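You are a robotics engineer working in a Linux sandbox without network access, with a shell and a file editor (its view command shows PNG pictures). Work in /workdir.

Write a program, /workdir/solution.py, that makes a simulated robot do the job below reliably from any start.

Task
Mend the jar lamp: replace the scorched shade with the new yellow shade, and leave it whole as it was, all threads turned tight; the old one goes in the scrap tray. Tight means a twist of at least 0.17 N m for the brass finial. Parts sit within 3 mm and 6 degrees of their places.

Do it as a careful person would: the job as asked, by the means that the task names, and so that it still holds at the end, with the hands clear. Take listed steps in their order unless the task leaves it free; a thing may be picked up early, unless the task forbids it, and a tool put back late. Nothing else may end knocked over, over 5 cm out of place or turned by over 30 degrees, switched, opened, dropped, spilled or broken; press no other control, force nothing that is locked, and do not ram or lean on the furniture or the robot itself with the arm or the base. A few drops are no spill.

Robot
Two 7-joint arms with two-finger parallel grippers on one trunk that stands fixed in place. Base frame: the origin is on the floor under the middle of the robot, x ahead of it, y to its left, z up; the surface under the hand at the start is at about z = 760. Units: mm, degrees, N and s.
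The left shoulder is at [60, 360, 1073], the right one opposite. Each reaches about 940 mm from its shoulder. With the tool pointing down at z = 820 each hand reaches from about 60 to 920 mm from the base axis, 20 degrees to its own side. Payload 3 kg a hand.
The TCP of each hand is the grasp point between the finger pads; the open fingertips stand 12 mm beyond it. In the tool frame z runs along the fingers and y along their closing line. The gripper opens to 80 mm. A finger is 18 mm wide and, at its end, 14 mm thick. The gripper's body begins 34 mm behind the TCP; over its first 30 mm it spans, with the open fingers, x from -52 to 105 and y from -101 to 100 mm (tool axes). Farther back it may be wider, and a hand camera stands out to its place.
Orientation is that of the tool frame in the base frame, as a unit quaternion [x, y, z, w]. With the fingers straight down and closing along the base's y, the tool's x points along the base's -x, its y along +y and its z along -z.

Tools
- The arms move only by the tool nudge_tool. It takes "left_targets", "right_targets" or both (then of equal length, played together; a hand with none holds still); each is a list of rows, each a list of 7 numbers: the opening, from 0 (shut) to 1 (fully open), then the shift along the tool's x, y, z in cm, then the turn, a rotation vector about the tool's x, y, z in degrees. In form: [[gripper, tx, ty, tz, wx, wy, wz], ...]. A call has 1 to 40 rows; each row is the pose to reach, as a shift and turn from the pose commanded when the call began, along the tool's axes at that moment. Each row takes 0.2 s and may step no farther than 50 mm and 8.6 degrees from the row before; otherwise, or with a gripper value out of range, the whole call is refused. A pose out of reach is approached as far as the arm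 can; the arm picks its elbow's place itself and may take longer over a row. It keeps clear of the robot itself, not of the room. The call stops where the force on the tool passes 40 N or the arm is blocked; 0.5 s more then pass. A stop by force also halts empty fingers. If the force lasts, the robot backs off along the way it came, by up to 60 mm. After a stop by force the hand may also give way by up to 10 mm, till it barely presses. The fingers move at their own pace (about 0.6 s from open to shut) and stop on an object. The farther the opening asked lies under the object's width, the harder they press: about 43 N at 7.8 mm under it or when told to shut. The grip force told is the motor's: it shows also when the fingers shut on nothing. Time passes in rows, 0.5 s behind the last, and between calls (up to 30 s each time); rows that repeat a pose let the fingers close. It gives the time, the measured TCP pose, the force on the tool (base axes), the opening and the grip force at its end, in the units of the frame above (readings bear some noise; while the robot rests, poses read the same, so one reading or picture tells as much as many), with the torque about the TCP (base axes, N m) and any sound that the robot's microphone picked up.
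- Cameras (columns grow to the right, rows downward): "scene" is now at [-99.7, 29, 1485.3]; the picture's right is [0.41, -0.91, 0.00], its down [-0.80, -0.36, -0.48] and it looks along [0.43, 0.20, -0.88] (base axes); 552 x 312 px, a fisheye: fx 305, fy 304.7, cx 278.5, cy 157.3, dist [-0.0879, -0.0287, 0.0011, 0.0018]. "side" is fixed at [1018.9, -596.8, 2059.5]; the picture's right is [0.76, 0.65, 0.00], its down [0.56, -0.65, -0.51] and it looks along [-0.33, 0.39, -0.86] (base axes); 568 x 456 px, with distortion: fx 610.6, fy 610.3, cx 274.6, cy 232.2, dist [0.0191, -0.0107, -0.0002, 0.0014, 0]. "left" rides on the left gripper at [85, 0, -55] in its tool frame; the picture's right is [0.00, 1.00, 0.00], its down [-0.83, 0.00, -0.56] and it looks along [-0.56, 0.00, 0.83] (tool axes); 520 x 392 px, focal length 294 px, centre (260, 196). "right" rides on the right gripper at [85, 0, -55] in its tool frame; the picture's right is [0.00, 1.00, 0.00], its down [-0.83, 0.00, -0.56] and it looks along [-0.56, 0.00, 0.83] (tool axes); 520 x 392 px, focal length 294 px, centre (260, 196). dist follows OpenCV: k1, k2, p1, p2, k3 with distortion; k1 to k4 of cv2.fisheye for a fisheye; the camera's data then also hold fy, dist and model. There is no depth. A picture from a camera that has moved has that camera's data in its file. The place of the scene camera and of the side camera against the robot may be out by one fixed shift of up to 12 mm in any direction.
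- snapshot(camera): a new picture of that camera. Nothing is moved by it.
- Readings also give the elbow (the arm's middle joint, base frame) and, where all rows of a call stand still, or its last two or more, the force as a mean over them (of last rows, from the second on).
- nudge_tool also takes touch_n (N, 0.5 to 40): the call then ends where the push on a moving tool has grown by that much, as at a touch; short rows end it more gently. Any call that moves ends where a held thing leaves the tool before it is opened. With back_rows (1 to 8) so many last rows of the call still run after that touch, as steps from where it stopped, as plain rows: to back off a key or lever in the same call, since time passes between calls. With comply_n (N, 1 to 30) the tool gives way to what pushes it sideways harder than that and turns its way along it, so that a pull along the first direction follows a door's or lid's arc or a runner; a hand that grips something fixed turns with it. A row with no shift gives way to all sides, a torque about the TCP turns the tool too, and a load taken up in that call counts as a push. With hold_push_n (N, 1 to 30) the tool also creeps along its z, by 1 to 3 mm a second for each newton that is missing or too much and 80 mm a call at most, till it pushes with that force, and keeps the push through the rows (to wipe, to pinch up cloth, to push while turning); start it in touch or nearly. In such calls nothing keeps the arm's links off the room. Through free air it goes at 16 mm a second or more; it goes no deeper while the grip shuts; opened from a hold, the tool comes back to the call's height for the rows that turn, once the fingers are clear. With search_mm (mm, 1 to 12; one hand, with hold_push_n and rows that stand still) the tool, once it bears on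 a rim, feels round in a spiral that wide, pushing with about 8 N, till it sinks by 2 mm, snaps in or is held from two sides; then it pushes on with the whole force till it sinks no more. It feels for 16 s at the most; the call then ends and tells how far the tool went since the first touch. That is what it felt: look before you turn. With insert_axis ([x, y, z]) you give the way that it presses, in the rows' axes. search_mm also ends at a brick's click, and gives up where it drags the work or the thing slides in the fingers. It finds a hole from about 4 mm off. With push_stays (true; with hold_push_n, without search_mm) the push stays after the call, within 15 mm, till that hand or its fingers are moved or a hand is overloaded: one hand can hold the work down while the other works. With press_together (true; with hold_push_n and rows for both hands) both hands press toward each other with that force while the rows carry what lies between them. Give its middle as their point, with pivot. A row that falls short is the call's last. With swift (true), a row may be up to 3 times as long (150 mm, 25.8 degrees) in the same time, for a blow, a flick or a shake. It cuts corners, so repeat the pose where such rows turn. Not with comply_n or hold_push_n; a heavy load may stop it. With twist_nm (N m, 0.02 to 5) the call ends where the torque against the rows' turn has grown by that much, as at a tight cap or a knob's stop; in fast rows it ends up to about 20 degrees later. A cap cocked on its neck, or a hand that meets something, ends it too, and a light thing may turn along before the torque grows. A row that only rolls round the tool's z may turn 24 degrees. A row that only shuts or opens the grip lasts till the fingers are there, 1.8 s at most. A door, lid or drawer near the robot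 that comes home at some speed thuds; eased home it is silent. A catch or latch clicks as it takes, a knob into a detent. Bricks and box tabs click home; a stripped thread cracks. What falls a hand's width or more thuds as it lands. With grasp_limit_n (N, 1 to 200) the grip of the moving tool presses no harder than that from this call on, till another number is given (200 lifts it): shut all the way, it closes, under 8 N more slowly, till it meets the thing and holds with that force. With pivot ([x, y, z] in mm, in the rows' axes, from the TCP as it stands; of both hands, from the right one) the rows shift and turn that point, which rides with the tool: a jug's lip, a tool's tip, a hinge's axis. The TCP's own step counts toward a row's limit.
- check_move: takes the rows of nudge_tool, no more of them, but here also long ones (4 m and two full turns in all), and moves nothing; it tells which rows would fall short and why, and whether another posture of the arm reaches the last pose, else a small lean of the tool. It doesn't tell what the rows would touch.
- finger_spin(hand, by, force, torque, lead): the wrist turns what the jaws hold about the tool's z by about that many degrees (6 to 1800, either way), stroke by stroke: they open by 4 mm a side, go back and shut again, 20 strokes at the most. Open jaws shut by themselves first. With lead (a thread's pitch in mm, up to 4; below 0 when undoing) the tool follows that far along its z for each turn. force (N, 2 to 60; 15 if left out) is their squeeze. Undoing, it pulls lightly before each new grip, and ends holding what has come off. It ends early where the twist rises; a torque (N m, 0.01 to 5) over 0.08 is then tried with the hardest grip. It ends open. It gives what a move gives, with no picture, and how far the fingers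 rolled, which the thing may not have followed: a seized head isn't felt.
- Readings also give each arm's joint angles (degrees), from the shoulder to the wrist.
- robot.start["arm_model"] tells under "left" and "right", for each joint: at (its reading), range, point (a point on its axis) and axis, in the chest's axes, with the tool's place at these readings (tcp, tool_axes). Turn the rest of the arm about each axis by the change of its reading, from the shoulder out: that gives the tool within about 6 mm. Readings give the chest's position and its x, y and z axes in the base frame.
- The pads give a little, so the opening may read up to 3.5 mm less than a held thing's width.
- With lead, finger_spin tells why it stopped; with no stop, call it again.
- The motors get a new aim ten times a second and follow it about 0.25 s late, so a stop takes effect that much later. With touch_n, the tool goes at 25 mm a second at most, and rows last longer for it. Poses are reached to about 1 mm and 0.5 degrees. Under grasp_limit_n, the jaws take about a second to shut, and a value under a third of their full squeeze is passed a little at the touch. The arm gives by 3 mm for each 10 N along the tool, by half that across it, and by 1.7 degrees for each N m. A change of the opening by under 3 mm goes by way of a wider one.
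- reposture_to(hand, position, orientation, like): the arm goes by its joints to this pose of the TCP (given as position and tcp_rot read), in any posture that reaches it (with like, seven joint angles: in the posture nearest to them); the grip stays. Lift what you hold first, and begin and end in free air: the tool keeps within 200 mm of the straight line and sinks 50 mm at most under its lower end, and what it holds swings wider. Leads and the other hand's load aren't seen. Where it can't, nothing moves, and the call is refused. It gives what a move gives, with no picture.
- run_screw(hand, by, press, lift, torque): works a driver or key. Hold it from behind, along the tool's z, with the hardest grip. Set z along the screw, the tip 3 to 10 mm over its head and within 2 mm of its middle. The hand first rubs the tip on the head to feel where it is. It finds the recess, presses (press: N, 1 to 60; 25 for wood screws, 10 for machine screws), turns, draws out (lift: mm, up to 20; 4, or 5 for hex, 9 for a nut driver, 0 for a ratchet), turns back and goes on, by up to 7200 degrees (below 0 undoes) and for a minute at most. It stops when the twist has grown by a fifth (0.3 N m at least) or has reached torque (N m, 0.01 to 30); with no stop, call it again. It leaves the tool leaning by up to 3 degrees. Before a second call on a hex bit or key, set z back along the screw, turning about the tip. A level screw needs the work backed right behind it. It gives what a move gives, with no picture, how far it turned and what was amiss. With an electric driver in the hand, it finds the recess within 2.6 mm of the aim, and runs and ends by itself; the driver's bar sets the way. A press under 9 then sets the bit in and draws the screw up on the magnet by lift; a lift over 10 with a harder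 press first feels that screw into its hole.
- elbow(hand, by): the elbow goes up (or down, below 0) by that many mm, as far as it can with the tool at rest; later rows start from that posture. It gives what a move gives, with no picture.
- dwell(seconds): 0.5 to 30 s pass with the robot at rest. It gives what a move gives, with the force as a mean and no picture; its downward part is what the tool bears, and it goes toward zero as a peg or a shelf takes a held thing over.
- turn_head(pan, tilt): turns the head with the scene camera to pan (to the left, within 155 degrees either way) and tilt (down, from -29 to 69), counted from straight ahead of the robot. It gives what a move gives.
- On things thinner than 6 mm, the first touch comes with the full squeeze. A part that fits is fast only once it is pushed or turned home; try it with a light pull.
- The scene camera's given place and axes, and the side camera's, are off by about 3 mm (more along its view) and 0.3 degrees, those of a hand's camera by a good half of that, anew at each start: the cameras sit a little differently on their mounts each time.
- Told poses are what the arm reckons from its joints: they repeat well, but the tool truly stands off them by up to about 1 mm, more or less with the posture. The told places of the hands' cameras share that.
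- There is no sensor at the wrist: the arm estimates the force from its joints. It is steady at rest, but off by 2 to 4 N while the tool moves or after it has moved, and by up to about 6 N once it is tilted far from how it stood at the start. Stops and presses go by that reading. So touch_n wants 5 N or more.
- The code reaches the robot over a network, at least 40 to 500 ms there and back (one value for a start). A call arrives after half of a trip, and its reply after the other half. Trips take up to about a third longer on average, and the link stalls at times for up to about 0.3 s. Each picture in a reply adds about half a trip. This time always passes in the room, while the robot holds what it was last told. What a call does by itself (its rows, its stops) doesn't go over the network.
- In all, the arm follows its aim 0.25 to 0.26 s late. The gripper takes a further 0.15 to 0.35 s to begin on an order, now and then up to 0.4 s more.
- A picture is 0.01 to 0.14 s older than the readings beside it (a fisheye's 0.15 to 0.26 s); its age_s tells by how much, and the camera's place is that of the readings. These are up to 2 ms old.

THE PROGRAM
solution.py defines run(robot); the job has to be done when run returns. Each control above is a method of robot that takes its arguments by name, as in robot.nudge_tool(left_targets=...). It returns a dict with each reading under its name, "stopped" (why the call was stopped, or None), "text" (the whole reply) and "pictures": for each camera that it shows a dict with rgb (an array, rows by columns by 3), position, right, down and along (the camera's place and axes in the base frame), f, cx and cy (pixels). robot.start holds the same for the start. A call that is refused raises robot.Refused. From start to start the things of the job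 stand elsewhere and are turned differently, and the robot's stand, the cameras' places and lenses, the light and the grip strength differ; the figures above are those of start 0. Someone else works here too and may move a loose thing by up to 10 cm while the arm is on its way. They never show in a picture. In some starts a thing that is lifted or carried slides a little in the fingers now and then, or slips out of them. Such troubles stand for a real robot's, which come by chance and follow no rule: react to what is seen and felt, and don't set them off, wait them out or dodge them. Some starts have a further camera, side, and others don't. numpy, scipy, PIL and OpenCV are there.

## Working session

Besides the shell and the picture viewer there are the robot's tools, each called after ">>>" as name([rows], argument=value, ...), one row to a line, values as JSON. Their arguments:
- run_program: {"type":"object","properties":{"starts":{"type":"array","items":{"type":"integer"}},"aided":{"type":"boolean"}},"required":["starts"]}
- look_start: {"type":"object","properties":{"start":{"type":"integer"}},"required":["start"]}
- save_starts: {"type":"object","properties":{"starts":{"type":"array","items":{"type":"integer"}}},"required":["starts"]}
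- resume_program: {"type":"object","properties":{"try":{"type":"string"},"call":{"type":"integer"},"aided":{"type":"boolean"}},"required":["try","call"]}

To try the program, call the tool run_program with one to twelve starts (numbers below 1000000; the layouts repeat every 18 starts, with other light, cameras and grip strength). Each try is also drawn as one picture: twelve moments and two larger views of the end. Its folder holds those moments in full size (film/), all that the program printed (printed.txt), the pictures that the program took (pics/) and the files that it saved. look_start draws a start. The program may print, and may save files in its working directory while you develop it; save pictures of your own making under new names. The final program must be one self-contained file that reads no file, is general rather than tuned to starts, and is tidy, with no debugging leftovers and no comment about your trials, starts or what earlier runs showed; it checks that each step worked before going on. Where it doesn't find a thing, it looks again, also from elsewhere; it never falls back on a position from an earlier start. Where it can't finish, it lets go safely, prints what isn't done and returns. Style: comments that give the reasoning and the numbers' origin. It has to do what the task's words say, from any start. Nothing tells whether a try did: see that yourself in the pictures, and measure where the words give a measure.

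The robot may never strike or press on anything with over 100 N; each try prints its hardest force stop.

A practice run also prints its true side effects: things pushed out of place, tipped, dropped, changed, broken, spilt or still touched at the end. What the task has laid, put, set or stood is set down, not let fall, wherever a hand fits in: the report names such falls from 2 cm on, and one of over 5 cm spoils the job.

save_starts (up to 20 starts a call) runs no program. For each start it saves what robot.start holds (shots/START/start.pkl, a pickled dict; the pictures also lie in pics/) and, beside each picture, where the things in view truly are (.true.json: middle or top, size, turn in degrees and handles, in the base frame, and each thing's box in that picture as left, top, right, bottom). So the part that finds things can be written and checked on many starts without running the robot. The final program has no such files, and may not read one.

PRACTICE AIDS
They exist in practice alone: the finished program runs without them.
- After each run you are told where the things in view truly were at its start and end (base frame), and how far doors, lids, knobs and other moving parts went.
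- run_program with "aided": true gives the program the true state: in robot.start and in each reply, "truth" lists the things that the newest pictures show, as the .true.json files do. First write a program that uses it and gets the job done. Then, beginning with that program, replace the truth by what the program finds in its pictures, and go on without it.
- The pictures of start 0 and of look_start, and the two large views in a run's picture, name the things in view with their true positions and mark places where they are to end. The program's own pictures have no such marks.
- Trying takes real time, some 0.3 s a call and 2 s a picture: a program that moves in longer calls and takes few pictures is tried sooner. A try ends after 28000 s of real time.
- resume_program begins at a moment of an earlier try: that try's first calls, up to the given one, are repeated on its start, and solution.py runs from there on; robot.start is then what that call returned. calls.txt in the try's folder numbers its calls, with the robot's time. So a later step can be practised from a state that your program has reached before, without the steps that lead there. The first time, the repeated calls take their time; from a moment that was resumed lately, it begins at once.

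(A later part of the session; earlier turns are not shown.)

```bash
cd /workdir && cat src/b_vision.py
```

```text
# ---- Outlines: what a part's edges are, seen from an eye given in the part's own frame.
# Each gives points on the edges and the edges' directions there.

def circle(radius, z, count):
    angles = np.linspace(0, 2 * np.pi, count, endpoint=False)
    cos, sin = np.cos(angles), np.sin(angles)
    return np.c_[radius * cos, radius * sin, np.full(count, z)], np.c_[-sin, cos, 0 * cos]


def lathe(profile, lift=0.0):
    return np.vstack([circle(radius, z + lift, 36)[0] for radius, z in profile])


def joined(*outlines):
    return tuple(np.vstack(part) for part in zip(*outlines))


def only(outline, keep):
    return outline[0][keep], outline[1][keep]


def wire_edges(line, radius, eye):
    """Both edges of a round wire along the line."""
    points, tangents = line
    aside = unit(np.cross(tangents, points - eye)) * radius
    return joined((points + aside, tangents), (points - aside, tangents))


class Silhouette:
    """The common outline of some convex pieces. Edges of brass on brass are too faint to use."""

    def __init__(self, pieces, eye):
        self.eye = eye
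        ahead = unit(pieces[0].mean(0) - eye)
        across = unit(np.cross(ahead, np.eye(3)[np.abs(ahead).argmin()]))
        self.axes = np.array([across, np.cross(ahead, across), ahead])
        self.loops = [piece[cv2.convexHull(self.flat(piece), returnPoints=False)[:, 0]]
                      for piece in pieces]

    def flat(self, points):
        local = (points - self.eye) @ self.axes.T
        return (1000 * local[:, :2] / np.maximum(local[:, 2:], 1)).astype(np.float32)

    def covers(self, points, but=None):
        spots = self.flat(points)
        covered = np.zeros(len(points), bool)
        for loop in self.loops:
            if loop is not but:
                corners = self.flat(loop)
                sides, to = np.roll(corners, -1, 0) - corners, spots[:, None] - corners
                covered |= (sides[:, 0] * to[..., 1] > sides[:, 1] * to[..., 0]).all(1)
        return covered

    def edges(self, spacing):
        found = []
        for loop in self.loops:
            sides = np.roll(loop, -1, 0) - loop
            lengths = np.linalg.norm(np.cross(sides, self.axes[2]), axis=1)
            ends = np.cumsum(lengths)
            marks = np.arange(spacing / 2, ends[-1], spacing)
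            i = np.searchsorted(ends, marks)
            points = loop[i] + sides[i] * (1 - (ends[i] - marks) / lengths[i])[:, None]
            found.append(only((points, unit(sides[i])), ~self.covers(points, but=loop)))
        return joined(*found)


FINIAL_PIECES = [lathe(HEAD_PROFILE), lathe(NECK_PROFILE)]
CAP_PIECE = lathe(HEAD_PROFILE[1:])
LAMP_TOP_PIECES = [lathe([(HUB_RADIUS, 0), (HUB_RADIUS, -SADDLE_THICKNESS)]),
                   lathe([(STUD_RADIUS, 0), (STUD_RADIUS, STUD_HEIGHT - 1),
                          (STUD_RADIUS - 1, STUD_HEIGHT)])]
HUB_PIECE = lathe([(HUB_RADIUS, HUB_TOP), (HUB_RADIUS, HUB_BOTTOM)])
RIM_LINE = circle(SHADE_RADIUS - RIM_WIRE, -RIM_WIRE, 96)
ROUGH_RIM = joined(circle(SHADE_RADIUS, -RIM_WIRE, 20), circle(SHADE_RADIUS - 2 * RIM_WIRE, 0, 21))


def spoke_lines():
    hub, rim = (np.array([radius, 0, z]) for radius, z in SPOKE_ENDS)
    points = hub + np.linspace(0.08, 0.9, 20)[:, None] * (rim - hub)
    tangents = np.tile(unit(rim - hub), (len(points), 1))
    return joined(*[(points @ about_z(a).T, tangents @ about_z(a).T) for a in (0, 120, 240)])


SPOKE_LINES = spoke_lines()


def finial_outline(eye):
    """Frame: the middle of its base, z up its axis. Its dark bore shows from below."""
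    bore = circle(BORE_RADIUS, 0, 20 * (unit(eye)[2] < -0.3))
    return joined(Silhouette(FINIAL_PIECES, eye).edges(1.0), bore)


def cap_outline(eye):
    """All that shows of a finial that stands on the table: its sides mirror the wood."""
    return Silhouette([CAP_PIECE], eye).edges(1.0)


def saddle_outline(eye):
    """Frame: the foot of the stud."""
    return Silhouette(LAMP_TOP_PIECES, eye).edges(1.0)


def shade_outline(eye, on_lamp=False, gap=None):
    """Frame: the middle of its top, z up, x along a spoke. gap: from the hub up to the finial."""
    pieces = [HUB_PIECE]
    if on_lamp:
        pieces += [piece + HUB_BOTTOM * UP for piece in LAMP_TOP_PIECES]
    if gap is not None:
        pieces += [piece + (HUB_TOP + gap) * UP for piece in FINIAL_PIECES]
    middle = Silhouette(pieces, eye)
    spokes = wire_edges(SPOKE_LINES, SPOKE_WIRE, eye)
    parts = [wire_edges(RIM_LINE, RIM_WIRE, eye), middle.edges(1.5),
             only(spokes, ~middle.covers(spokes[0]))]
    if not on_lamp:
        parts.append(circle(HUB_HOLE, HUB_TOP, 12))
    # The lower rim shows from inside, through the top, and from outside where it faces the eye.
    low = circle(SHADE_RADIUS - RIM_WIRE, RIM_WIRE - SHADE_HEIGHT, 72)
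    points, tangents = wire_edges(low, RIM_WIRE, eye)
    inner = apart(points, 0 * UP) < SHADE_RADIUS - RIM_WIRE
    at_top = points + (eye - points) * points[:, 2:] / (points[:, 2:] - eye[2])
    through_top = (apart(at_top, 0 * UP) < SHADE_RADIUS - 7) & ~middle.covers(points)
    facing = ((eye - points)[:, :2] * points[:, :2]).sum(1) > 7 * SHADE_RADIUS
    parts.append(only((points, tangents), np.where(inner, through_top, facing)))
    return joined(*parts)


def tray_lines(half, count):
    """The straight stretches of a square, without the tray's round corners."""
    along = np.linspace(-0.8, 0.8, count) * TRAY_HALF
    points = np.c_[np.full(count, half), along, 0 * along]
    tangents = np.tile([0.0, 1.0, 0.0], (count, 1))
    return joined(*[(points @ about_z(a).T, tangents @ about_z(a).T) for a in range(0, 360, 90)])


TRAY_PIECE = np.vstack([tray_lines(TRAY_HALF, 2)[0],
                        tray_lines(TRAY_HALF, 2)[0] - TRAY_HEIGHT * UP])


def tray_outline(eye):
    """Frame: the middle of its rim."""
    return joined(Silhouette([TRAY_PIECE], eye).edges(5.0), tray_lines(TRAY_HALF - TRAY_WALL, 20))


# ---- Pictures

class View:
    """One picture of a hand camera, with what is needed to hold outlines against it."""

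    def __init__(self, picture, eye, in_the_way):
        self.eye = eye
        self.axes = np.array([picture['right'], picture['down'], picture['along']], float)
        self.focal = picture['f']
        self.centre = np.array([picture['cx'], picture['cy']]) - 0.5    # pixels count from 0
        # Logarithms make an edge as strong in shadow as in the sun; 12 levels tame the grain.
        rgb = cv2.GaussianBlur(np.asarray(picture['rgb'], np.float32), (0, 0), 0.6)
        red, green, blue = np.moveaxis(np.log(rgb + 12), 2, 0)
        self.light, self.yellow, self.red = (red + green + blue) / 3, green - blue, red - green
        self.colour = np.dstack([self.light, self.yellow, self.red])
        # Brass has a yellow of 0.7 to 1.3, wood of 0.2 to 0.5 with as much red, the floor no red.
        self.brass = np.clip(np.minimum(self.yellow - 0.35, self.yellow - self.red - 0.1) / 0.3,
                             0, 1) * (self.red > -0.05)
        self.shine = np.maximum(self.brass, self.light > 5.3)      # brass, or a glint on it
        self.wood = (self.red > 0.14) & (self.red < 0.65) & (self.yellow < 0.7) & (self.light < 5.1)
        self.dark = self.light < 3.9
        self.pale = (abs(self.yellow - 0.1) < 0.22) & (abs(self.red - 0.05) < 0.17) & ~self.dark
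        self.grey = (abs(self.yellow - 0.05) < 0.15) & (abs(self.red) < 0.2) & (self.light > 3.7)
        self.blue = (self.red < -0.12) & (self.yellow < 0.05)
        self.clear = np.zeros(self.light.shape, np.float32)
        self.clear[3:-3, 3:-3] = 1
        for piece in in_the_way:
            corners = np.clip(self.project(piece), -5000, 5000).round().astype(np.int32)
            cv2.fillConvexPoly(self.clear, cv2.convexHull(corners), 0)
        self._gradients = {}

    def project(self, points):
        local = (points - self.eye) @ self.axes.T
        return local[..., :2] / np.maximum(local[..., 2:], 1) * self.focal + self.centre

    def on_plane(self, pixels, z):
        rays = np.c_[(pixels - self.centre) / self.focal, np.ones(len(pixels))] @ self.axes
        return self.eye + rays * ((z - self.eye[2]) / np.minimum(rays[:, 2], -1e-3))[:, None]

    def pixels_per_mm(self, point):
        return self.focal / max(np.linalg.norm(point - self.eye), 1)

    @staticmethod
    def sample(image, pixels):
        """Interpolated values of the image; zero outside it."""
        flat = pixels.reshape(-1, 2).astype(np.float32)
        rows = np.pad(flat, ((0, 1024 - len(flat) % 1024), (0, 0))).reshape(-1, 1024, 2)
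        values = cv2.remap(image.astype(np.float32, copy=False), rows, None, cv2.INTER_LINEAR)
        return values.reshape(-1, *image.shape[2:])[:len(flat)].reshape(
            pixels.shape[:-1] + image.shape[2:])

    def sees(self, points):
        return self.sample(self.clear, self.project(points)) > 0.5

    def mean(self, image, points):
        """The image's mean over those of the points that are in sight."""
        seen = self.sees(points)
        return (self.sample(image, self.project(points)) * seen).sum(-1) / (seen.sum(-1) + 1e-6)

    def normals(self, points, tangents):
        pixels = self.project(points)
        along = unit(self.project(points + 0.1 * tangents) - pixels)
        return pixels, np.stack([-along[..., 1], along[..., 0]], -1)

    def edge_score(self, points, tangents, blur):
        """From 0 to 1: how well edges in the picture run along the outline (on the last axis)."""
        if blur not in self._gradients:
            down, right = np.gradient(cv2.GaussianBlur(self.colour, (0, 0), blur), axis=(0, 1))
            products = [(a * b).sum(2) for a, b in ((right, right), (right, down), (down, down))]
            self._gradients[blur] = np.dstack(products + [self.clear]) * self.clear[..., None]
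        pixels, normals = self.normals(points, tangents)
        xx, xy, yy, seen = np.moveaxis(self.sample(self._gradients[blur], pixels), -1, 0)
        nx, ny = normals[..., 0], normals[..., 1]
        across = np.maximum(xx * nx * nx + 2 * xy * nx * ny + yy * ny * ny, 0)
        # Grain and edges that merely cross the outline change along it as well, and so drop out.
        edge = np.maximum(np.sqrt(across) - 1.5 * np.sqrt(np.maximum(xx + yy - across, 0)), 0)
        edge *= np.hypot(1, blur)
        # An outline that is more than half out of sight can't earn the full score.
        return (edge / (edge + 0.04)).sum(-1) / np.maximum(seen.sum(-1), seen.shape[-1] / 2)

    def nearest_edges(self, pixels, normals, span):
        """How far along each normal the best edge within span pixels lies, and its weight."""
        steps = np.arange(-span - 1, span + 1.01, 0.5)
        beside = np.array([-1.2, 0, 1.2])[:, None] * (normals[:, None, None, ::-1] * [1, -1])
        spots = pixels[:, None, None] + steps[:, None, None] * normals[:, None, None] + beside
        profile = self.sample(self.colour, spots).mean(2)
        slope = np.linalg.norm(profile[:, 2:] - profile[:, :-2], axis=2)
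        before, here, after, steps = slope[:, :-2], slope[:, 1:-1], slope[:, 2:], steps[2:-2]
        merit = here * (here >= before) * (here > after) * np.exp(-0.5 * (steps / span / 0.6) ** 2)
        best = np.arange(len(pixels)), merit.argmax(1)
        a, b, c = before[best], here[best], after[best]
        offsets = steps[best[1]] + 0.25 * (a - c) / np.minimum(a - 2 * b + c, -1e-6)
        weights = b * b / (b * b + 0.05 ** 2) * (merit[best] > 0) * self.sample(self.clear, pixels)
        return np.where(weights > 0, offsets, 0), weights

    def outline(self, shape, pose):
        points, tangents = shape(pose.inverse().place(self.eye))
        return pose.place(points), tangents @ pose.R.T

    def score(self, shape, pose):
        return float(self.edge_score(*self.outline(shape, pose), 0.6))

    def slide(self, shape, pose, shifts, blur):
        """The pose, moved by the one of the shifts that lays the outline best on the edges."""
        points, tangents = self.outline(shape, pose)
        scores = self.edge_score(points + shifts[:, None], tangents, blur)
        return pose.shifted(shifts[scores.argmax()])

    def fit(self, shape, pose, slack, spans=(3, 2, 2, 1.5, 1.5)):
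        """Robust least squares onto the edges. slack: how far the pose may be off in x, y, z
        (mm) and about them (degrees)."""
        start, prior = pose, 1 / np.square(slack)
        for span in spans:
            points, tangents = self.outline(shape, pose)
            pixels, normals = self.normals(points, tangents)
            offsets, weights = self.nearest_edges(pixels, normals, span)
            motions = [*np.eye(3), *(np.radians(np.cross(a, points - pose.p)) for a in np.eye(3))]
            slopes = np.stack([((self.project(points + motion / 100) - pixels) * normals).sum(1)
                               for motion in motions], 1) * 100
            gone = np.r_[pose.p - start.p, turn_vector(pose.R @ start.R.T)]
            step = np.zeros(6)
            for _ in range(4):
                trust = weights / (1 + ((offsets - slopes @ step) / (0.35 * span)) ** 2)
                step = np.linalg.solve(slopes.T @ (slopes * trust[:, None]) + np.diag(prior),
                                       slopes.T @ (trust * offsets) - prior * gone)
            pose = Pose(pose.p + step[:3], turn(step[3:]) @ pose.R)
        return pose

    def lattice(self, z, step):
        """The points of a level grid over the work area that are in sight."""
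        points = square_grid(800, step, [z]) + [600, 0, 0]
        points = points[np.abs(points[:, 0] - 650) < 400]
        return points[self.sees(points)]


def peaks(points, scores, spacing, count):
    """Indices of the best scores whose points lie at least spacing apart."""
    scores, found = np.array(scores, float), []
    while len(found) < count and len(scores) and scores.max() > 0:
        found.append(scores.argmax())
        scores[np.linalg.norm(points - points[found[-1]], axis=1) < spacing] = 0
    return found


def lattice_scores(view, places, line, blur):
    """The edge score of an outline at each of the places, in batches that bound the memory."""
    batches = np.array_split(places, len(places) // 4000 + 1)
    return np.concatenate([view.edge_score(line[0] + batch[:, None], line[1], blur)
                           for batch in batches])


def blur_for(view, point):
    """A blur that lets an edge be 2.5 mm off at that point."""
    return float(np.clip(np.round(2.5 * view.pixels_per_mm(point)), 1, 4))


# ---- Finding the parts. Each finder gives (evidence, pose) pairs. Real parts have an evidence of
# 0.6 and more, clutter and shadows one of 0.45 at the most.

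SURE = 0.52
LIKELY = 0.38                               # enough for a part that is found just where it was
FREE = (9, 9, 9, 9, 9, 9)                   # slack of a fit in all six ways
LEVEL = (9, 9, 9, 0.01, 0.01, 9)            # ... of a thing that is known to stand level
RESTING = (9, 9, 0.05, 0.01, 0.01, 9)       # ... and whose height is known as well


def sure(found):
    return best_first(pair for pair in found if pair[0] > SURE)


def shade_evidence(view, shape, pose):
    # Rim and spokes must both be there: a bowl has no spokes, the harp has no rim.
    weaker = min(view.score(partial(wire_edges, line, wire), pose)
                 for line, wire in ((RIM_LINE, RIM_WIRE), (SPOKE_LINES, SPOKE_WIRE)))
    # The hub's colour counts little, as it glints white in the sun. The lining is always pale.
    hub = view.mean(view.brass, pose.place(circle(8, HUB_TOP, 12)[0]))
    wall = lathe([(SHADE_RADIUS - 3, z) for z in (-10, -25, -40)])
    eye = pose.inverse().place(view.eye)
    at_top = wall + (eye - wall) * wall[:, 2:] / (wall[:, 2:] - eye[2])
    lining = view.mean(view.pale, pose.place(wall[apart(at_top, 0 * UP) < SHADE_RADIUS - 8]))
    return (view.score(shape, pose) + weaker) / 2 + 0.1 * hub - 0.5 * max(0.75 - lining, 0)


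def wall_yellowness(view, pose):
    """The share of a shade's outside that is yellow: a third and more of the new one's."""
    wall = lathe([(SHADE_RADIUS, z) for z in (-20, -45, -70)])
    eye = pose.inverse().place(view.eye)
    facing = wall[:, :2] @ eye[:2] > SHADE_RADIUS ** 2
    return view.mean(view.brass, pose.place(wall[facing]))


def settle_shade(view, guess, shape, slack=FREE):
    """The shade that lies within a few mm and degrees of the guess."""
    pose = view.slide(shape, guess, square_grid(4, 1, range(-8, 9, 2)), blur_for(view, guess.p) / 2)
    pose = view.fit(shape, view.fit(shape, pose, slack, (5, 4, 3)), slack)
    return shade_evidence(view, shape, pose), pose


def best_spoke_yaw(view, pose):
    """The shade's pose, turned about its axis so that the spokes lie on brass lines."""
    turns = [Pose(pose.p, pose.R @ about_z(angle)) for angle in np.arange(-60, 60, 2.0)]
    spokes = partial(wire_edges, SPOKE_LINES, SPOKE_WIRE)
    blur = blur_for(view, pose.p) / 2
    return max(turns, key=lambda turned: view.edge_score(*view.outline(spokes, turned), blur)
               + view.mean(view.brass, turned.place(SPOKE_LINES[0])))


def shade_by_rim(view, guess, shape, slack):
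    """First the rim, then the spokes, then the whole."""
    pose = view.fit(partial(wire_edges, RIM_LINE, RIM_WIRE), guess, slack, (6, 4, 3))
    return settle_shade(view, best_spoke_yaw(view, pose), shape, slack)


def find_shades(view, z, shape):
    """Upright shades whose top is about at that height."""
    places = view.lattice(z, 4)
    blur = blur_for(view, view.on_plane(view.centre[None], z)[0])
    found = []
    for i in peaks(places, lattice_scores(view, places, ROUGH_RIM, blur), 12, 6):
        evidence, pose = shade_by_rim(view, upright(places[i]), shape, LEVEL)
        # A circle of another size fits only at a wrong height; 8 mm are the camera's own error.
        found.append((evidence - 0.01 * max(abs(pose.p[2] - z) - 8, 0), pose))
    return found


def find_tray(view):
    """Squares of the tray's size that are grey in the corners, which a shade leaves free."""
    places = view.lattice(TABLE + TRAY_HEIGHT, 6)
    places = places[view.mean(view.grey, places[:, None] + circle(88, 0, 16)[0]) > 0.3]
    squares = []
    for yaw in range(0, 90, 5):
        line = [part @ about_z(yaw).T for part in tray_lines(TRAY_HALF - TRAY_WALL / 2, 8)]
        scores = lattice_scores(view, places, line, 1.5)
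        squares += [(scores[i], upright(places[i], yaw)) for i in peaks(places, scores, 20, 2)]
    found = []
    for _, pose in best_first(squares)[:8]:
        pose = view.slide(tray_outline, pose, square_grid(21, 3), 1.0)
        pose = view.fit(tray_outline, pose, (9, 9, 2, 0.01, 0.01, 9), (5, 4, 3, 2))
        inside = view.mean(view.grey, pose.place(tray_lines(TRAY_HALF - 14, 2)[0]))
        outside = view.mean(view.grey, pose.place(tray_lines(TRAY_HALF + 14, 5)[0]))
        whole = view.sees(pose.place(tray_lines(TRAY_HALF, 5)[0])).mean()
        found.append((view.score(tray_outline, pose) - 0.5 * max(0.7 - inside, 0)
                      - 0.5 * max(outside - 0.4, 0) - max(0.7 - whole, 0), pose))
    return found


def brass_spots(view, z, count, white=False):
    """Places at that height with the most brass around them, and less of it farther out.
    white: a glint counts as brass, even with no yellow beside it."""
    places, colour = view.lattice(z, 4), view.shine if white else view.brass
    brass, shine, outer = (view.mean(image, places[:, None] + circle(radius, 0, 8)[0])
                           for image, radius in ((colour, 7), (view.shine, 7), (colour, 26)))
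    return places[peaks(places, np.minimum(shine, 2 * brass) - outer - 0.15, 20, count)]


def find_fallen_shades(view):
    """Shades at any height and lean, with no part under the table: a rim around a hub."""
    found = find_shades(view, ON_TABLE, shade_outline) + find_shades(view, ON_LAMP, shade_outline)
    spots = [pose.place(HUB_TOP * UP) for evidence, pose in found if evidence > LIKELY]
    leans = turn(square_grid(36, 6))
    points, tangents = (part @ leans.transpose(0, 2, 1)
                        for part in (ROUGH_RIM[0] - HUB_TOP * UP, ROUGH_RIM[1]))
    for spot in chain(spots, *(brass_spots(view, ON_TABLE + 30, 8, white) for white in (0, 1))):
        hubs = np.vstack([view.on_plane(view.project(spot)[None], z)
                          for z in np.arange(ON_TABLE - 15, ON_LAMP + 15, 6)])
        scores = view.edge_score(hubs[:, None, None] + points, tangents, blur_for(view, spot))
        for i in peaks(leans[:, :, 2], scores.max(0), 0.25, 3):     # leans 15 degrees apart
            guess = Pose(hubs[scores[:, i].argmax()] - HUB_TOP * leans[i, :, 2], leans[i])
            found.append(shade_by_rim(view, guess, shade_outline, FREE))
    foot = circle(SHADE_RADIUS, -SHADE_HEIGHT, 12)[0]
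    return [pair for pair in found if pair[1].place(foot)[:, 2].min() > TABLE - 12]


def settle_saddle(view, guess, within):
    """The lamp's bare top within so many mm of the guess."""
    pose = view.slide(saddle_outline, guess, square_grid(within, 1), blur_for(view, guess.p) / 2)
    pose = view.fit(saddle_outline, pose, RESTING)
    # The blue jar lies straight under it, and shows around the bulb.
    jar = at_height(pose.p, TABLE + 65) + lathe([(30, 0), (42, -10)])
    return view.score(saddle_outline, pose) - max(0.25 - view.mean(view.blue, jar), 0), pose


def find_saddle(view):
    return [settle_saddle(view, upright(spot), 8) for spot in brass_spots(view, SADDLE, 6)]


def finial_evidence(view, shape, pose, loose=False):
    """It shines within its outline, in a yellow that isn't greenish. A loose one must also be
    wholly in sight, with nothing but the table or the tray around it."""
    points = view.outline(shape, pose)[0]
    middle = points.mean(0)
    inside = np.vstack([middle + scale * (points - middle) for scale in (0.35, 0.7)])
    brass = view.mean(view.brass, inside)
    redness = view.mean(view.red * view.brass, inside) / max(brass, 0.01)
    lacks = [0.75 - view.mean(view.shine, inside), 0.35 - brass, 3 * (0.18 - redness)]
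    if loose:
        outside = middle + (1.3 + 0.17 / view.pixels_per_mm(middle)) * (points - middle)
        plain = (view.red > 0.14) | ((view.dark | view.grey) & (view.light < 5.3))
        lacks += [0.9 - view.sees(points).mean(), view.mean(view.brass, outside) - 0.2,
                  0.6 * (0.85 - view.mean(plain, outside))]
    return view.score(shape, pose) - np.maximum(lacks, 0).sum()


def settle_finial(view, guess, within):
    """The loose finial within so many mm of the guess."""
    shape = cap_outline if guess.tilt < 45 else finial_outline
    pose = view.slide(shape, guess, square_grid(within, 1.5), blur_for(view, guess.p) / 2)
    pose = view.fit(shape, pose, RESTING)
    return finial_evidence(view, shape, pose, loose=True), pose


def finial_at_rest(spot, attitude):
    """Its pose when it rests in that attitude with its middle over the spot."""
    lowest = (np.vstack(FINIAL_PIECES) @ attitude[2]).min()
    return Pose(spot - at_height(FINIAL_MIDDLE * attitude[:, 2], lowest), attitude)


def find_finial(view, floor):
    """The finial on a floor of that height, standing or fallen."""
    found = []
    for spot in brass_spots(view, floor + FINIAL_MIDDLE, 10):
        pixel = view.project(spot)[None]
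        guesses = [upright(view.on_plane(pixel, floor + 30)[0] - 30 * UP)]      # by its cap
        under = at_height(view.on_plane(pixel, floor + HEAD_WIDTH / 2)[0], floor)
        guesses += [finial_at_rest(under, about_z(yaw) @ turn([0, tilt, 0]))
                    for tilt in FALLEN_TILTS for yaw in range(0, 360, 20 if tilt == 90 else 40)]
        found += [settle_finial(view, guess, 9) for guess in guesses]
    return found


def find_finial_in_hand(view, hand, guess):
    """The finial's pose between the fingers, along whose pads it may have slid. To be believed,
    a pose that is swung round between them has to fit plainly better."""
    head = guess.place(HEAD_GRIP * UP)
    found = [(LIKELY, guess)]
    for angle in range(0, 360, 15):
        pose = Pose(head, turn(angle * hand.R[:, 1])) @ guess.shifted(-head)
        shifts = box(range(-6, 7, 2) if angle else [0], [0], np.arange(-16, 4, 0.5)) @ hand.R.T
        pose = view.slide(finial_outline, pose, shifts, 1.0)
        pose = view.fit(finial_outline, pose, (0.3, 0.3, 2, 1, 1, 1))
        found.append((view.score(finial_outline, pose) - 0.1 * bool(angle), pose))
    return best_first(found)[0][1]


def find_finial_on_stud(view, shade):
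    """The finial's pose over that shade's hub; None if it isn't there. The hub has 2 mm of play
    on the stud. Across the view that can be measured; along it, it looks like a height."""
    seated = shade @ upright(HUB_TOP * UP)
    shifts = box([0], np.arange(-2.5, 3, 0.5), np.arange(-1, 14, 0.5))
    pose = view.slide(finial_outline, seated, shifts @ about_z(heading(shade.p - view.eye)).T, 1.0)
    pose = view.fit(finial_outline, pose, (0.5, 0.5, 9, 0.01, 0.01, 0.01))
    return pose if finial_evidence(view, finial_outline, pose) > 0.33 else None


class TableMap:
    """Where bare table top has been seen, on a grid."""
    STEP = 5.0

    def __init__(self):
        xs, ys = np.arange(250, 1050, self.STEP), np.arange(-800, 800, self.STEP)
        self.cells = np.stack(np.meshgrid(xs, ys, [TABLE], indexing='ij'), -1)[:, :, 0]
        self.wood = np.zeros(self.cells.shape[:2], bool)
        self.shadow = self.wood.copy()

    def add(self, view):
        pixels, seen = view.project(self.cells), view.sees(self.cells)
        self.wood |= seen & (view.sample(view.wood, pixels) > 0.5)
        self.shadow |= seen & (view.sample(view.dark, pixels) > 0.5)

    def vacate(self, p, radius):
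        self.wood |= apart(self.cells, p) < radius

    def is_bare(self, points):
        """Whether all of the points lie over places where nothing but the table was seen."""
        i, j = np.clip((points - self.cells[0, 0])[:, :2] // self.STEP, 0,
                       np.array(self.wood.shape) - 1).astype(int).T
        return (self.wood | self.shadow)[i, j].all()

    def room(self):
        """For each cell, the distance to the nearest thing or edge, and that to the edge alone."""
        # The top is the hull of the broad wooden patches, without the legs that show below it.
        broad = cv2.morphologyEx(self.wood.astype(np.uint8), cv2.MORPH_OPEN, np.ones((11, 11)))
        top = np.zeros_like(broad)
        if broad.any():
            cv2.fillConvexPoly(top, cv2.convexHull(cv2.findNonZero(broad)), 1)
        free = cv2.medianBlur(top & (self.wood | self.shadow), 3)
        return [cv2.distanceTransform(np.pad(area, 1), cv2.DIST_L2, 5)[1:-1, 1:-1].ravel()
                * self.STEP for area in (free, top)]
```

```bash
cd /workdir && cat src/c_arm.py
```

```text
# ---- The arms. A hand's frame is the tool's, turned so that z points back from the fingertips
# and x the way its camera looks: with the fingers straight down, its pose is simply upright.

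FLIP = np.diag([-1.0, 1.0, -1.0])
CAMERA_MOUNT = np.array([-85.0, 0.0, 55.0])
FULL_OPENING = 80.0
# From the arm model: the wrist's centre lies 207 mm over the TCP and 88 mm nearer the shoulder,
# and gets 719 mm from it at full stretch. The last joint turns 164 degrees either way.
WRIST_UP, WRIST_BACK, STRETCH, WRIST_RANGE = 207.0, 88.0, 717.0, 155.0
TOUCH = 6.0                         # N; the force reading wanders by up to 4 N on the move


def finger_pieces(width):
    """Both fingers as convex pieces: the pad's end, and the wider part behind it."""
    pieces = []
    for side in (-1, 1):
        def section(half, inner, outer, z):
            return box((-half, half), side * (width / 2 + np.array([inner, outer])), [z])
        pieces += [np.vstack([section(10, 0, 15, -9), section(10, 0, 15, 10)]),
                   np.vstack([section(10, 4, 15, 8), section(12, 14, 30, 36)])]
    return pieces


# Points on the gripper, measured from pictures: its flat body, the block and the camera on either
# side of that, the flange, and the flange's lobe.
GRIPPER_POINTS = np.vstack([
    box((-21, 21), np.linspace(-101, 101, 15), [34]),
    box((-32, 32), np.linspace(-101, 101, 15), (70, 103)),
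    box([52], (-18, 0, 18), (42, 82)),
    box([-88], (-22, 0, 22), [46]), box([-105], (-22, 0, 22), (60, 82)),
    lathe([(48, 107), (55, 160), (60, 220)]),
    box([88], (-25, 0, 25), (107, 135)) @ about_z(45).T])
WRIST_POINTS = lathe([(0, -65), (46, -46), (65, 0)])


class Hand:
    def __init__(self, robot, side, readings):
        self.robot, self.side, self.readings = robot, side, readings
        self.outward = 1 if side == 'left' else -1
        self.shoulder = np.array([60.0, 360.0 * self.outward, 1073.0])
        self.opening = FULL_OPENING
        self.mount, self.calibrated = CAMERA_MOUNT, False
        self.load = self.held = None        # the part that it carries, and its pose in the hand
        self.idle = np.zeros(4)             # what force and twist read with no load

    def read(self, name):
        return self.readings[f'{self.side}_{name}']

    @property
    def pose(self):
        return Pose(np.array(self.read('position'), float),
                    Rotation.from_quat(self.read('tcp_rot')).as_matrix() @ FLIP)

    @property
    def width(self):
        return self.read('gripper_width')

    @property
    def strain(self):
        """The force on the hand and, last, the twist about the vertical."""
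        return np.array([*self.read('force'), self.read('torque')[2]]) - self.idle

    def take(self, part, pose):
        """Notes that the fingers have shut on the part, which has that pose."""
        self.load, self.held, part.dropped = part, self.pose.inverse() @ pose, False

    # -- Reach

    def bearing(self, p):
        return heading(p - self.shoulder)

    def wrist(self, pose):
        """The last joint's angle from the middle of its range, at that pose."""
        return wrap(pose.yaw - self.bearing(pose.p) + 45 * self.outward)

    def above(self, p, wrist):
        """The upright pose at p with the last joint at that angle."""
        return upright(p, wrist + self.bearing(p) - 45 * self.outward)

    def wrist_centre(self, pose):
        shoulder = pose.inverse().place(self.shoulder)
        return pose.place(WRIST_UP * UP + WRIST_BACK * unit(at_height(shoulder, 0)))

    def body(self, pose, opening):
        """Points all over the hand and its wrist, at that pose."""
        tips = box((-9, 9), np.array([0, 14, -opening, -opening - 14]) + opening / 2, [-12])
        return np.vstack([pose.place(np.vstack([GRIPPER_POINTS, tips, *finger_pieces(opening)])),
                          self.wrist_centre(pose) + WRIST_POINTS])

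    def to_spare(self, pose):
        """How much farther out the hand could be, in that attitude and at that height."""
        arm = self.wrist_centre(pose) - self.shoulder
        return np.sqrt(max(STRETCH ** 2 - arm[2] ** 2, 0)) - np.hypot(*arm[:2])

    def reaches(self, pose, short=0.0):
        return self.to_spare(pose) >= -short and abs(self.wrist(pose)) <= WRIST_RANGE

    def nearest(self, pose):
        """The pose, drawn toward the shoulder as far as the reach demands."""
        outward = unit(at_height(pose.p - self.shoulder, 0))
        return pose.shifted(min(self.to_spare(pose), 0) * outward)

    # -- Moves. Each gives the reason why the robot stopped it, or None.

    def call(self, control, **arguments):
        """Every call that takes time goes through here, so a lost load is noticed at once."""
        try:
            self.readings.update(control(**arguments))
        except self.robot.Refused as refusal:
            raise Setback(f'a call was refused: {refusal}') from None
        # A spoke keeps the fingers 3 mm apart; on nothing they shut all the way.
        stopped = self.readings['stopped']
        if self.load and (self.width < 1.2 or 'left the tool' in (stopped or '')):
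            part, self.load = self.load, None
            part.pose, part.dropped = self.pose @ self.held, True
            raise Setback(f'the {part.name} has left the fingers')
        return stopped

    def rows(self, steps):
        """steps: (shift, turn vector) pairs in the hand's frame, from where it is now."""
        rows = [np.r_[self.opening / FULL_OPENING, FLIP @ shift / 10, FLIP @ angle].tolist()
                for shift, angle in steps]
        return {f'{self.side}_targets': rows}

    def nudge(self, steps, **options):
        return self.call(self.robot.nudge_tool, **self.rows(steps), **options)

    def path(self, goal, pace):
        """Poses on a straight line, pace mm apart; the wrist turns the way its range allows."""
        start = self.pose
        sweep = (self.wrist(goal) + self.bearing(goal.p)
                 - self.wrist(start) - self.bearing(start.p))
        lean = turn_vector(start.R.T @ about_z(-sweep) @ goal.R)
        count = 1 + int(max(np.linalg.norm(goal.p - start.p) / pace,
                            (abs(sweep) + np.linalg.norm(lean)) / 7.5))
        return [Pose(start.p + share * (goal.p - start.p),
                     about_z(share * sweep) @ start.R @ turn(share * lean))
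                for share in np.arange(1, count + 1) / count]

    def steps_to(self, poses):
        steps = [self.pose.inverse() @ pose for pose in poses]
        return [(step.p, turn_vector(step.R)) for step in steps]

    def can_go(self, goal):
        """Asks the robot: a hand that leans far meets limits that reaches() doesn't know."""
        rows = self.rows(self.steps_to(self.path(goal, 40.0)[::-3][::-1]))
        return 'fall short' not in self.robot.check_move(**rows)['text']

    def move(self, goal, pace=40.0, **options):
        path = self.path(goal, pace)
        for first in range(0, len(path), 22):       # 22 rows stay under half a turn
            stopped = self.nudge(self.steps_to(path[first:first + 22]), **options)
            if stopped:
                return stopped
        return None

    def roll(self, angle, pace=23.0, after_lift=0.0, **options):
        """About its own z, pace degrees a row; counter-clockwise seen from above."""
        angles = np.linspace(0, angle, 1 + int(np.ceil(abs(angle) / pace)))[0 if after_lift else 1:]
        return self.nudge([(after_lift * UP, part * UP) for part in angles], **options)

    def stay(self, rows=1, **options):
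        return self.nudge([(0 * UP, 0 * UP)] * rows, **options)

    def rest(self, seconds=0.5):
        self.call(self.robot.dwell, seconds=seconds)

    def set_fingers(self, opening):
        if abs(opening - self.opening) > 1 or self.width < opening - 2:
            self.opening = opening
            self.stay()

    def tare(self):
        """The readings are off by a part that goes with the posture (up to 0.25 N m) and one that
        is new after every move (about 0.07 N m). The mean over some moves finds the first."""
        samples = []
        for _ in range(10):
            self.roll(-1)
            samples.append(self.strain)
        self.idle = self.idle + np.mean(samples, 0)

    def bear_down(self, angle=0.0):
        """Rolls by a small angle while it pushes what it grips onto the table, to keep that from
        turning along. Half of the grip force is as much as the pads carry besides a twist.
        A force from the side would rock a tall thing onto its edge, where it turns easily;
        so the hand gives way to that, by a little less than the arm's 0.15 mm a newton."""
        aside = self.pose.R.T @ at_height(0.1 * self.strain, 0)
        self.nudge([(aside, share * angle * UP) for share in (1 / 3, 2 / 3, 1)], push_stays=True,
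                   hold_push_n=float(np.clip(self.read('grip_force') / 2, 8, 18)))

    def ease_off(self):
        """Ends a push, which would else drive the hand down as the fingers open."""
        self.stay(3, hold_push_n=2)

    # -- Moves that must go through

    def go(self, goal, pace=40.0):
        """Through free air."""
        stopped = self.move(self.nearest(goal), pace)
        if stopped:
            raise Setback(f'the {self.side} hand was stopped: {stopped}')

    def go_exactly(self, goal, pace=15.0):
        """A move lands up to 1 mm off, differently each time; a poor landing is tried again."""
        for _ in range(3):
            self.go(goal, pace)
            if np.linalg.norm(self.nearest(goal).p - self.pose.p) < 0.8:
                break

    def rise(self, z, pace=25.0):
        if self.pose.p[2] < z - 2:
            self.go(Pose(at_height(self.pose.p, z), self.pose.R), pace)

    def feel_toward(self, goal, pace=5.0):
        """Slowly toward the goal, until something is touched; gives the distance that is left.
        A stop is believed only if a second go gets no farther, as the reading has stray jumps."""
        goal, left = self.nearest(goal), np.inf
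        for _ in range(5):
            stopped = self.move(goal, pace, touch_n=TOUCH)
            before, left = left, np.linalg.norm(goal.p - self.pose.p)
            if not stopped or left < 4 or before - left < 4:
                break
        return left

    # -- Its camera

    def look(self):
        self.rest()         # the arm goes on settling for a moment after a move
        pose = self.pose
        picture = self.robot.snapshot(camera=self.side)['pictures'][self.side]
        return View(picture, pose.place(self.mount),
                    [pose.place(piece) for piece in finger_pieces(self.width)])

    def correct_mount(self, hand_poses, sightings, true_z):
        """The camera sits some mm off its stated place. That error turns with the hand while
        a thing stays put, so sightings of one point from several sides tell the two apart."""
        design = np.vstack([np.c_[np.eye(2), -pose.R[:2, :2]] for pose in hand_poses])
        seen = np.array(sightings)
        solution = np.linalg.lstsq(design, seen[:, :2].ravel(), rcond=None)[0]
        if np.abs(design @ solution - seen[:, :2].ravel()).max() > 1.0:
            raise Setback('the shade did not stay put while the camera was checked on it')
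        self.mount = self.mount + [*solution[2:], true_z - seen[:, 2].mean()]
        self.calibrated = True
        return at_height(solution, true_z)
```

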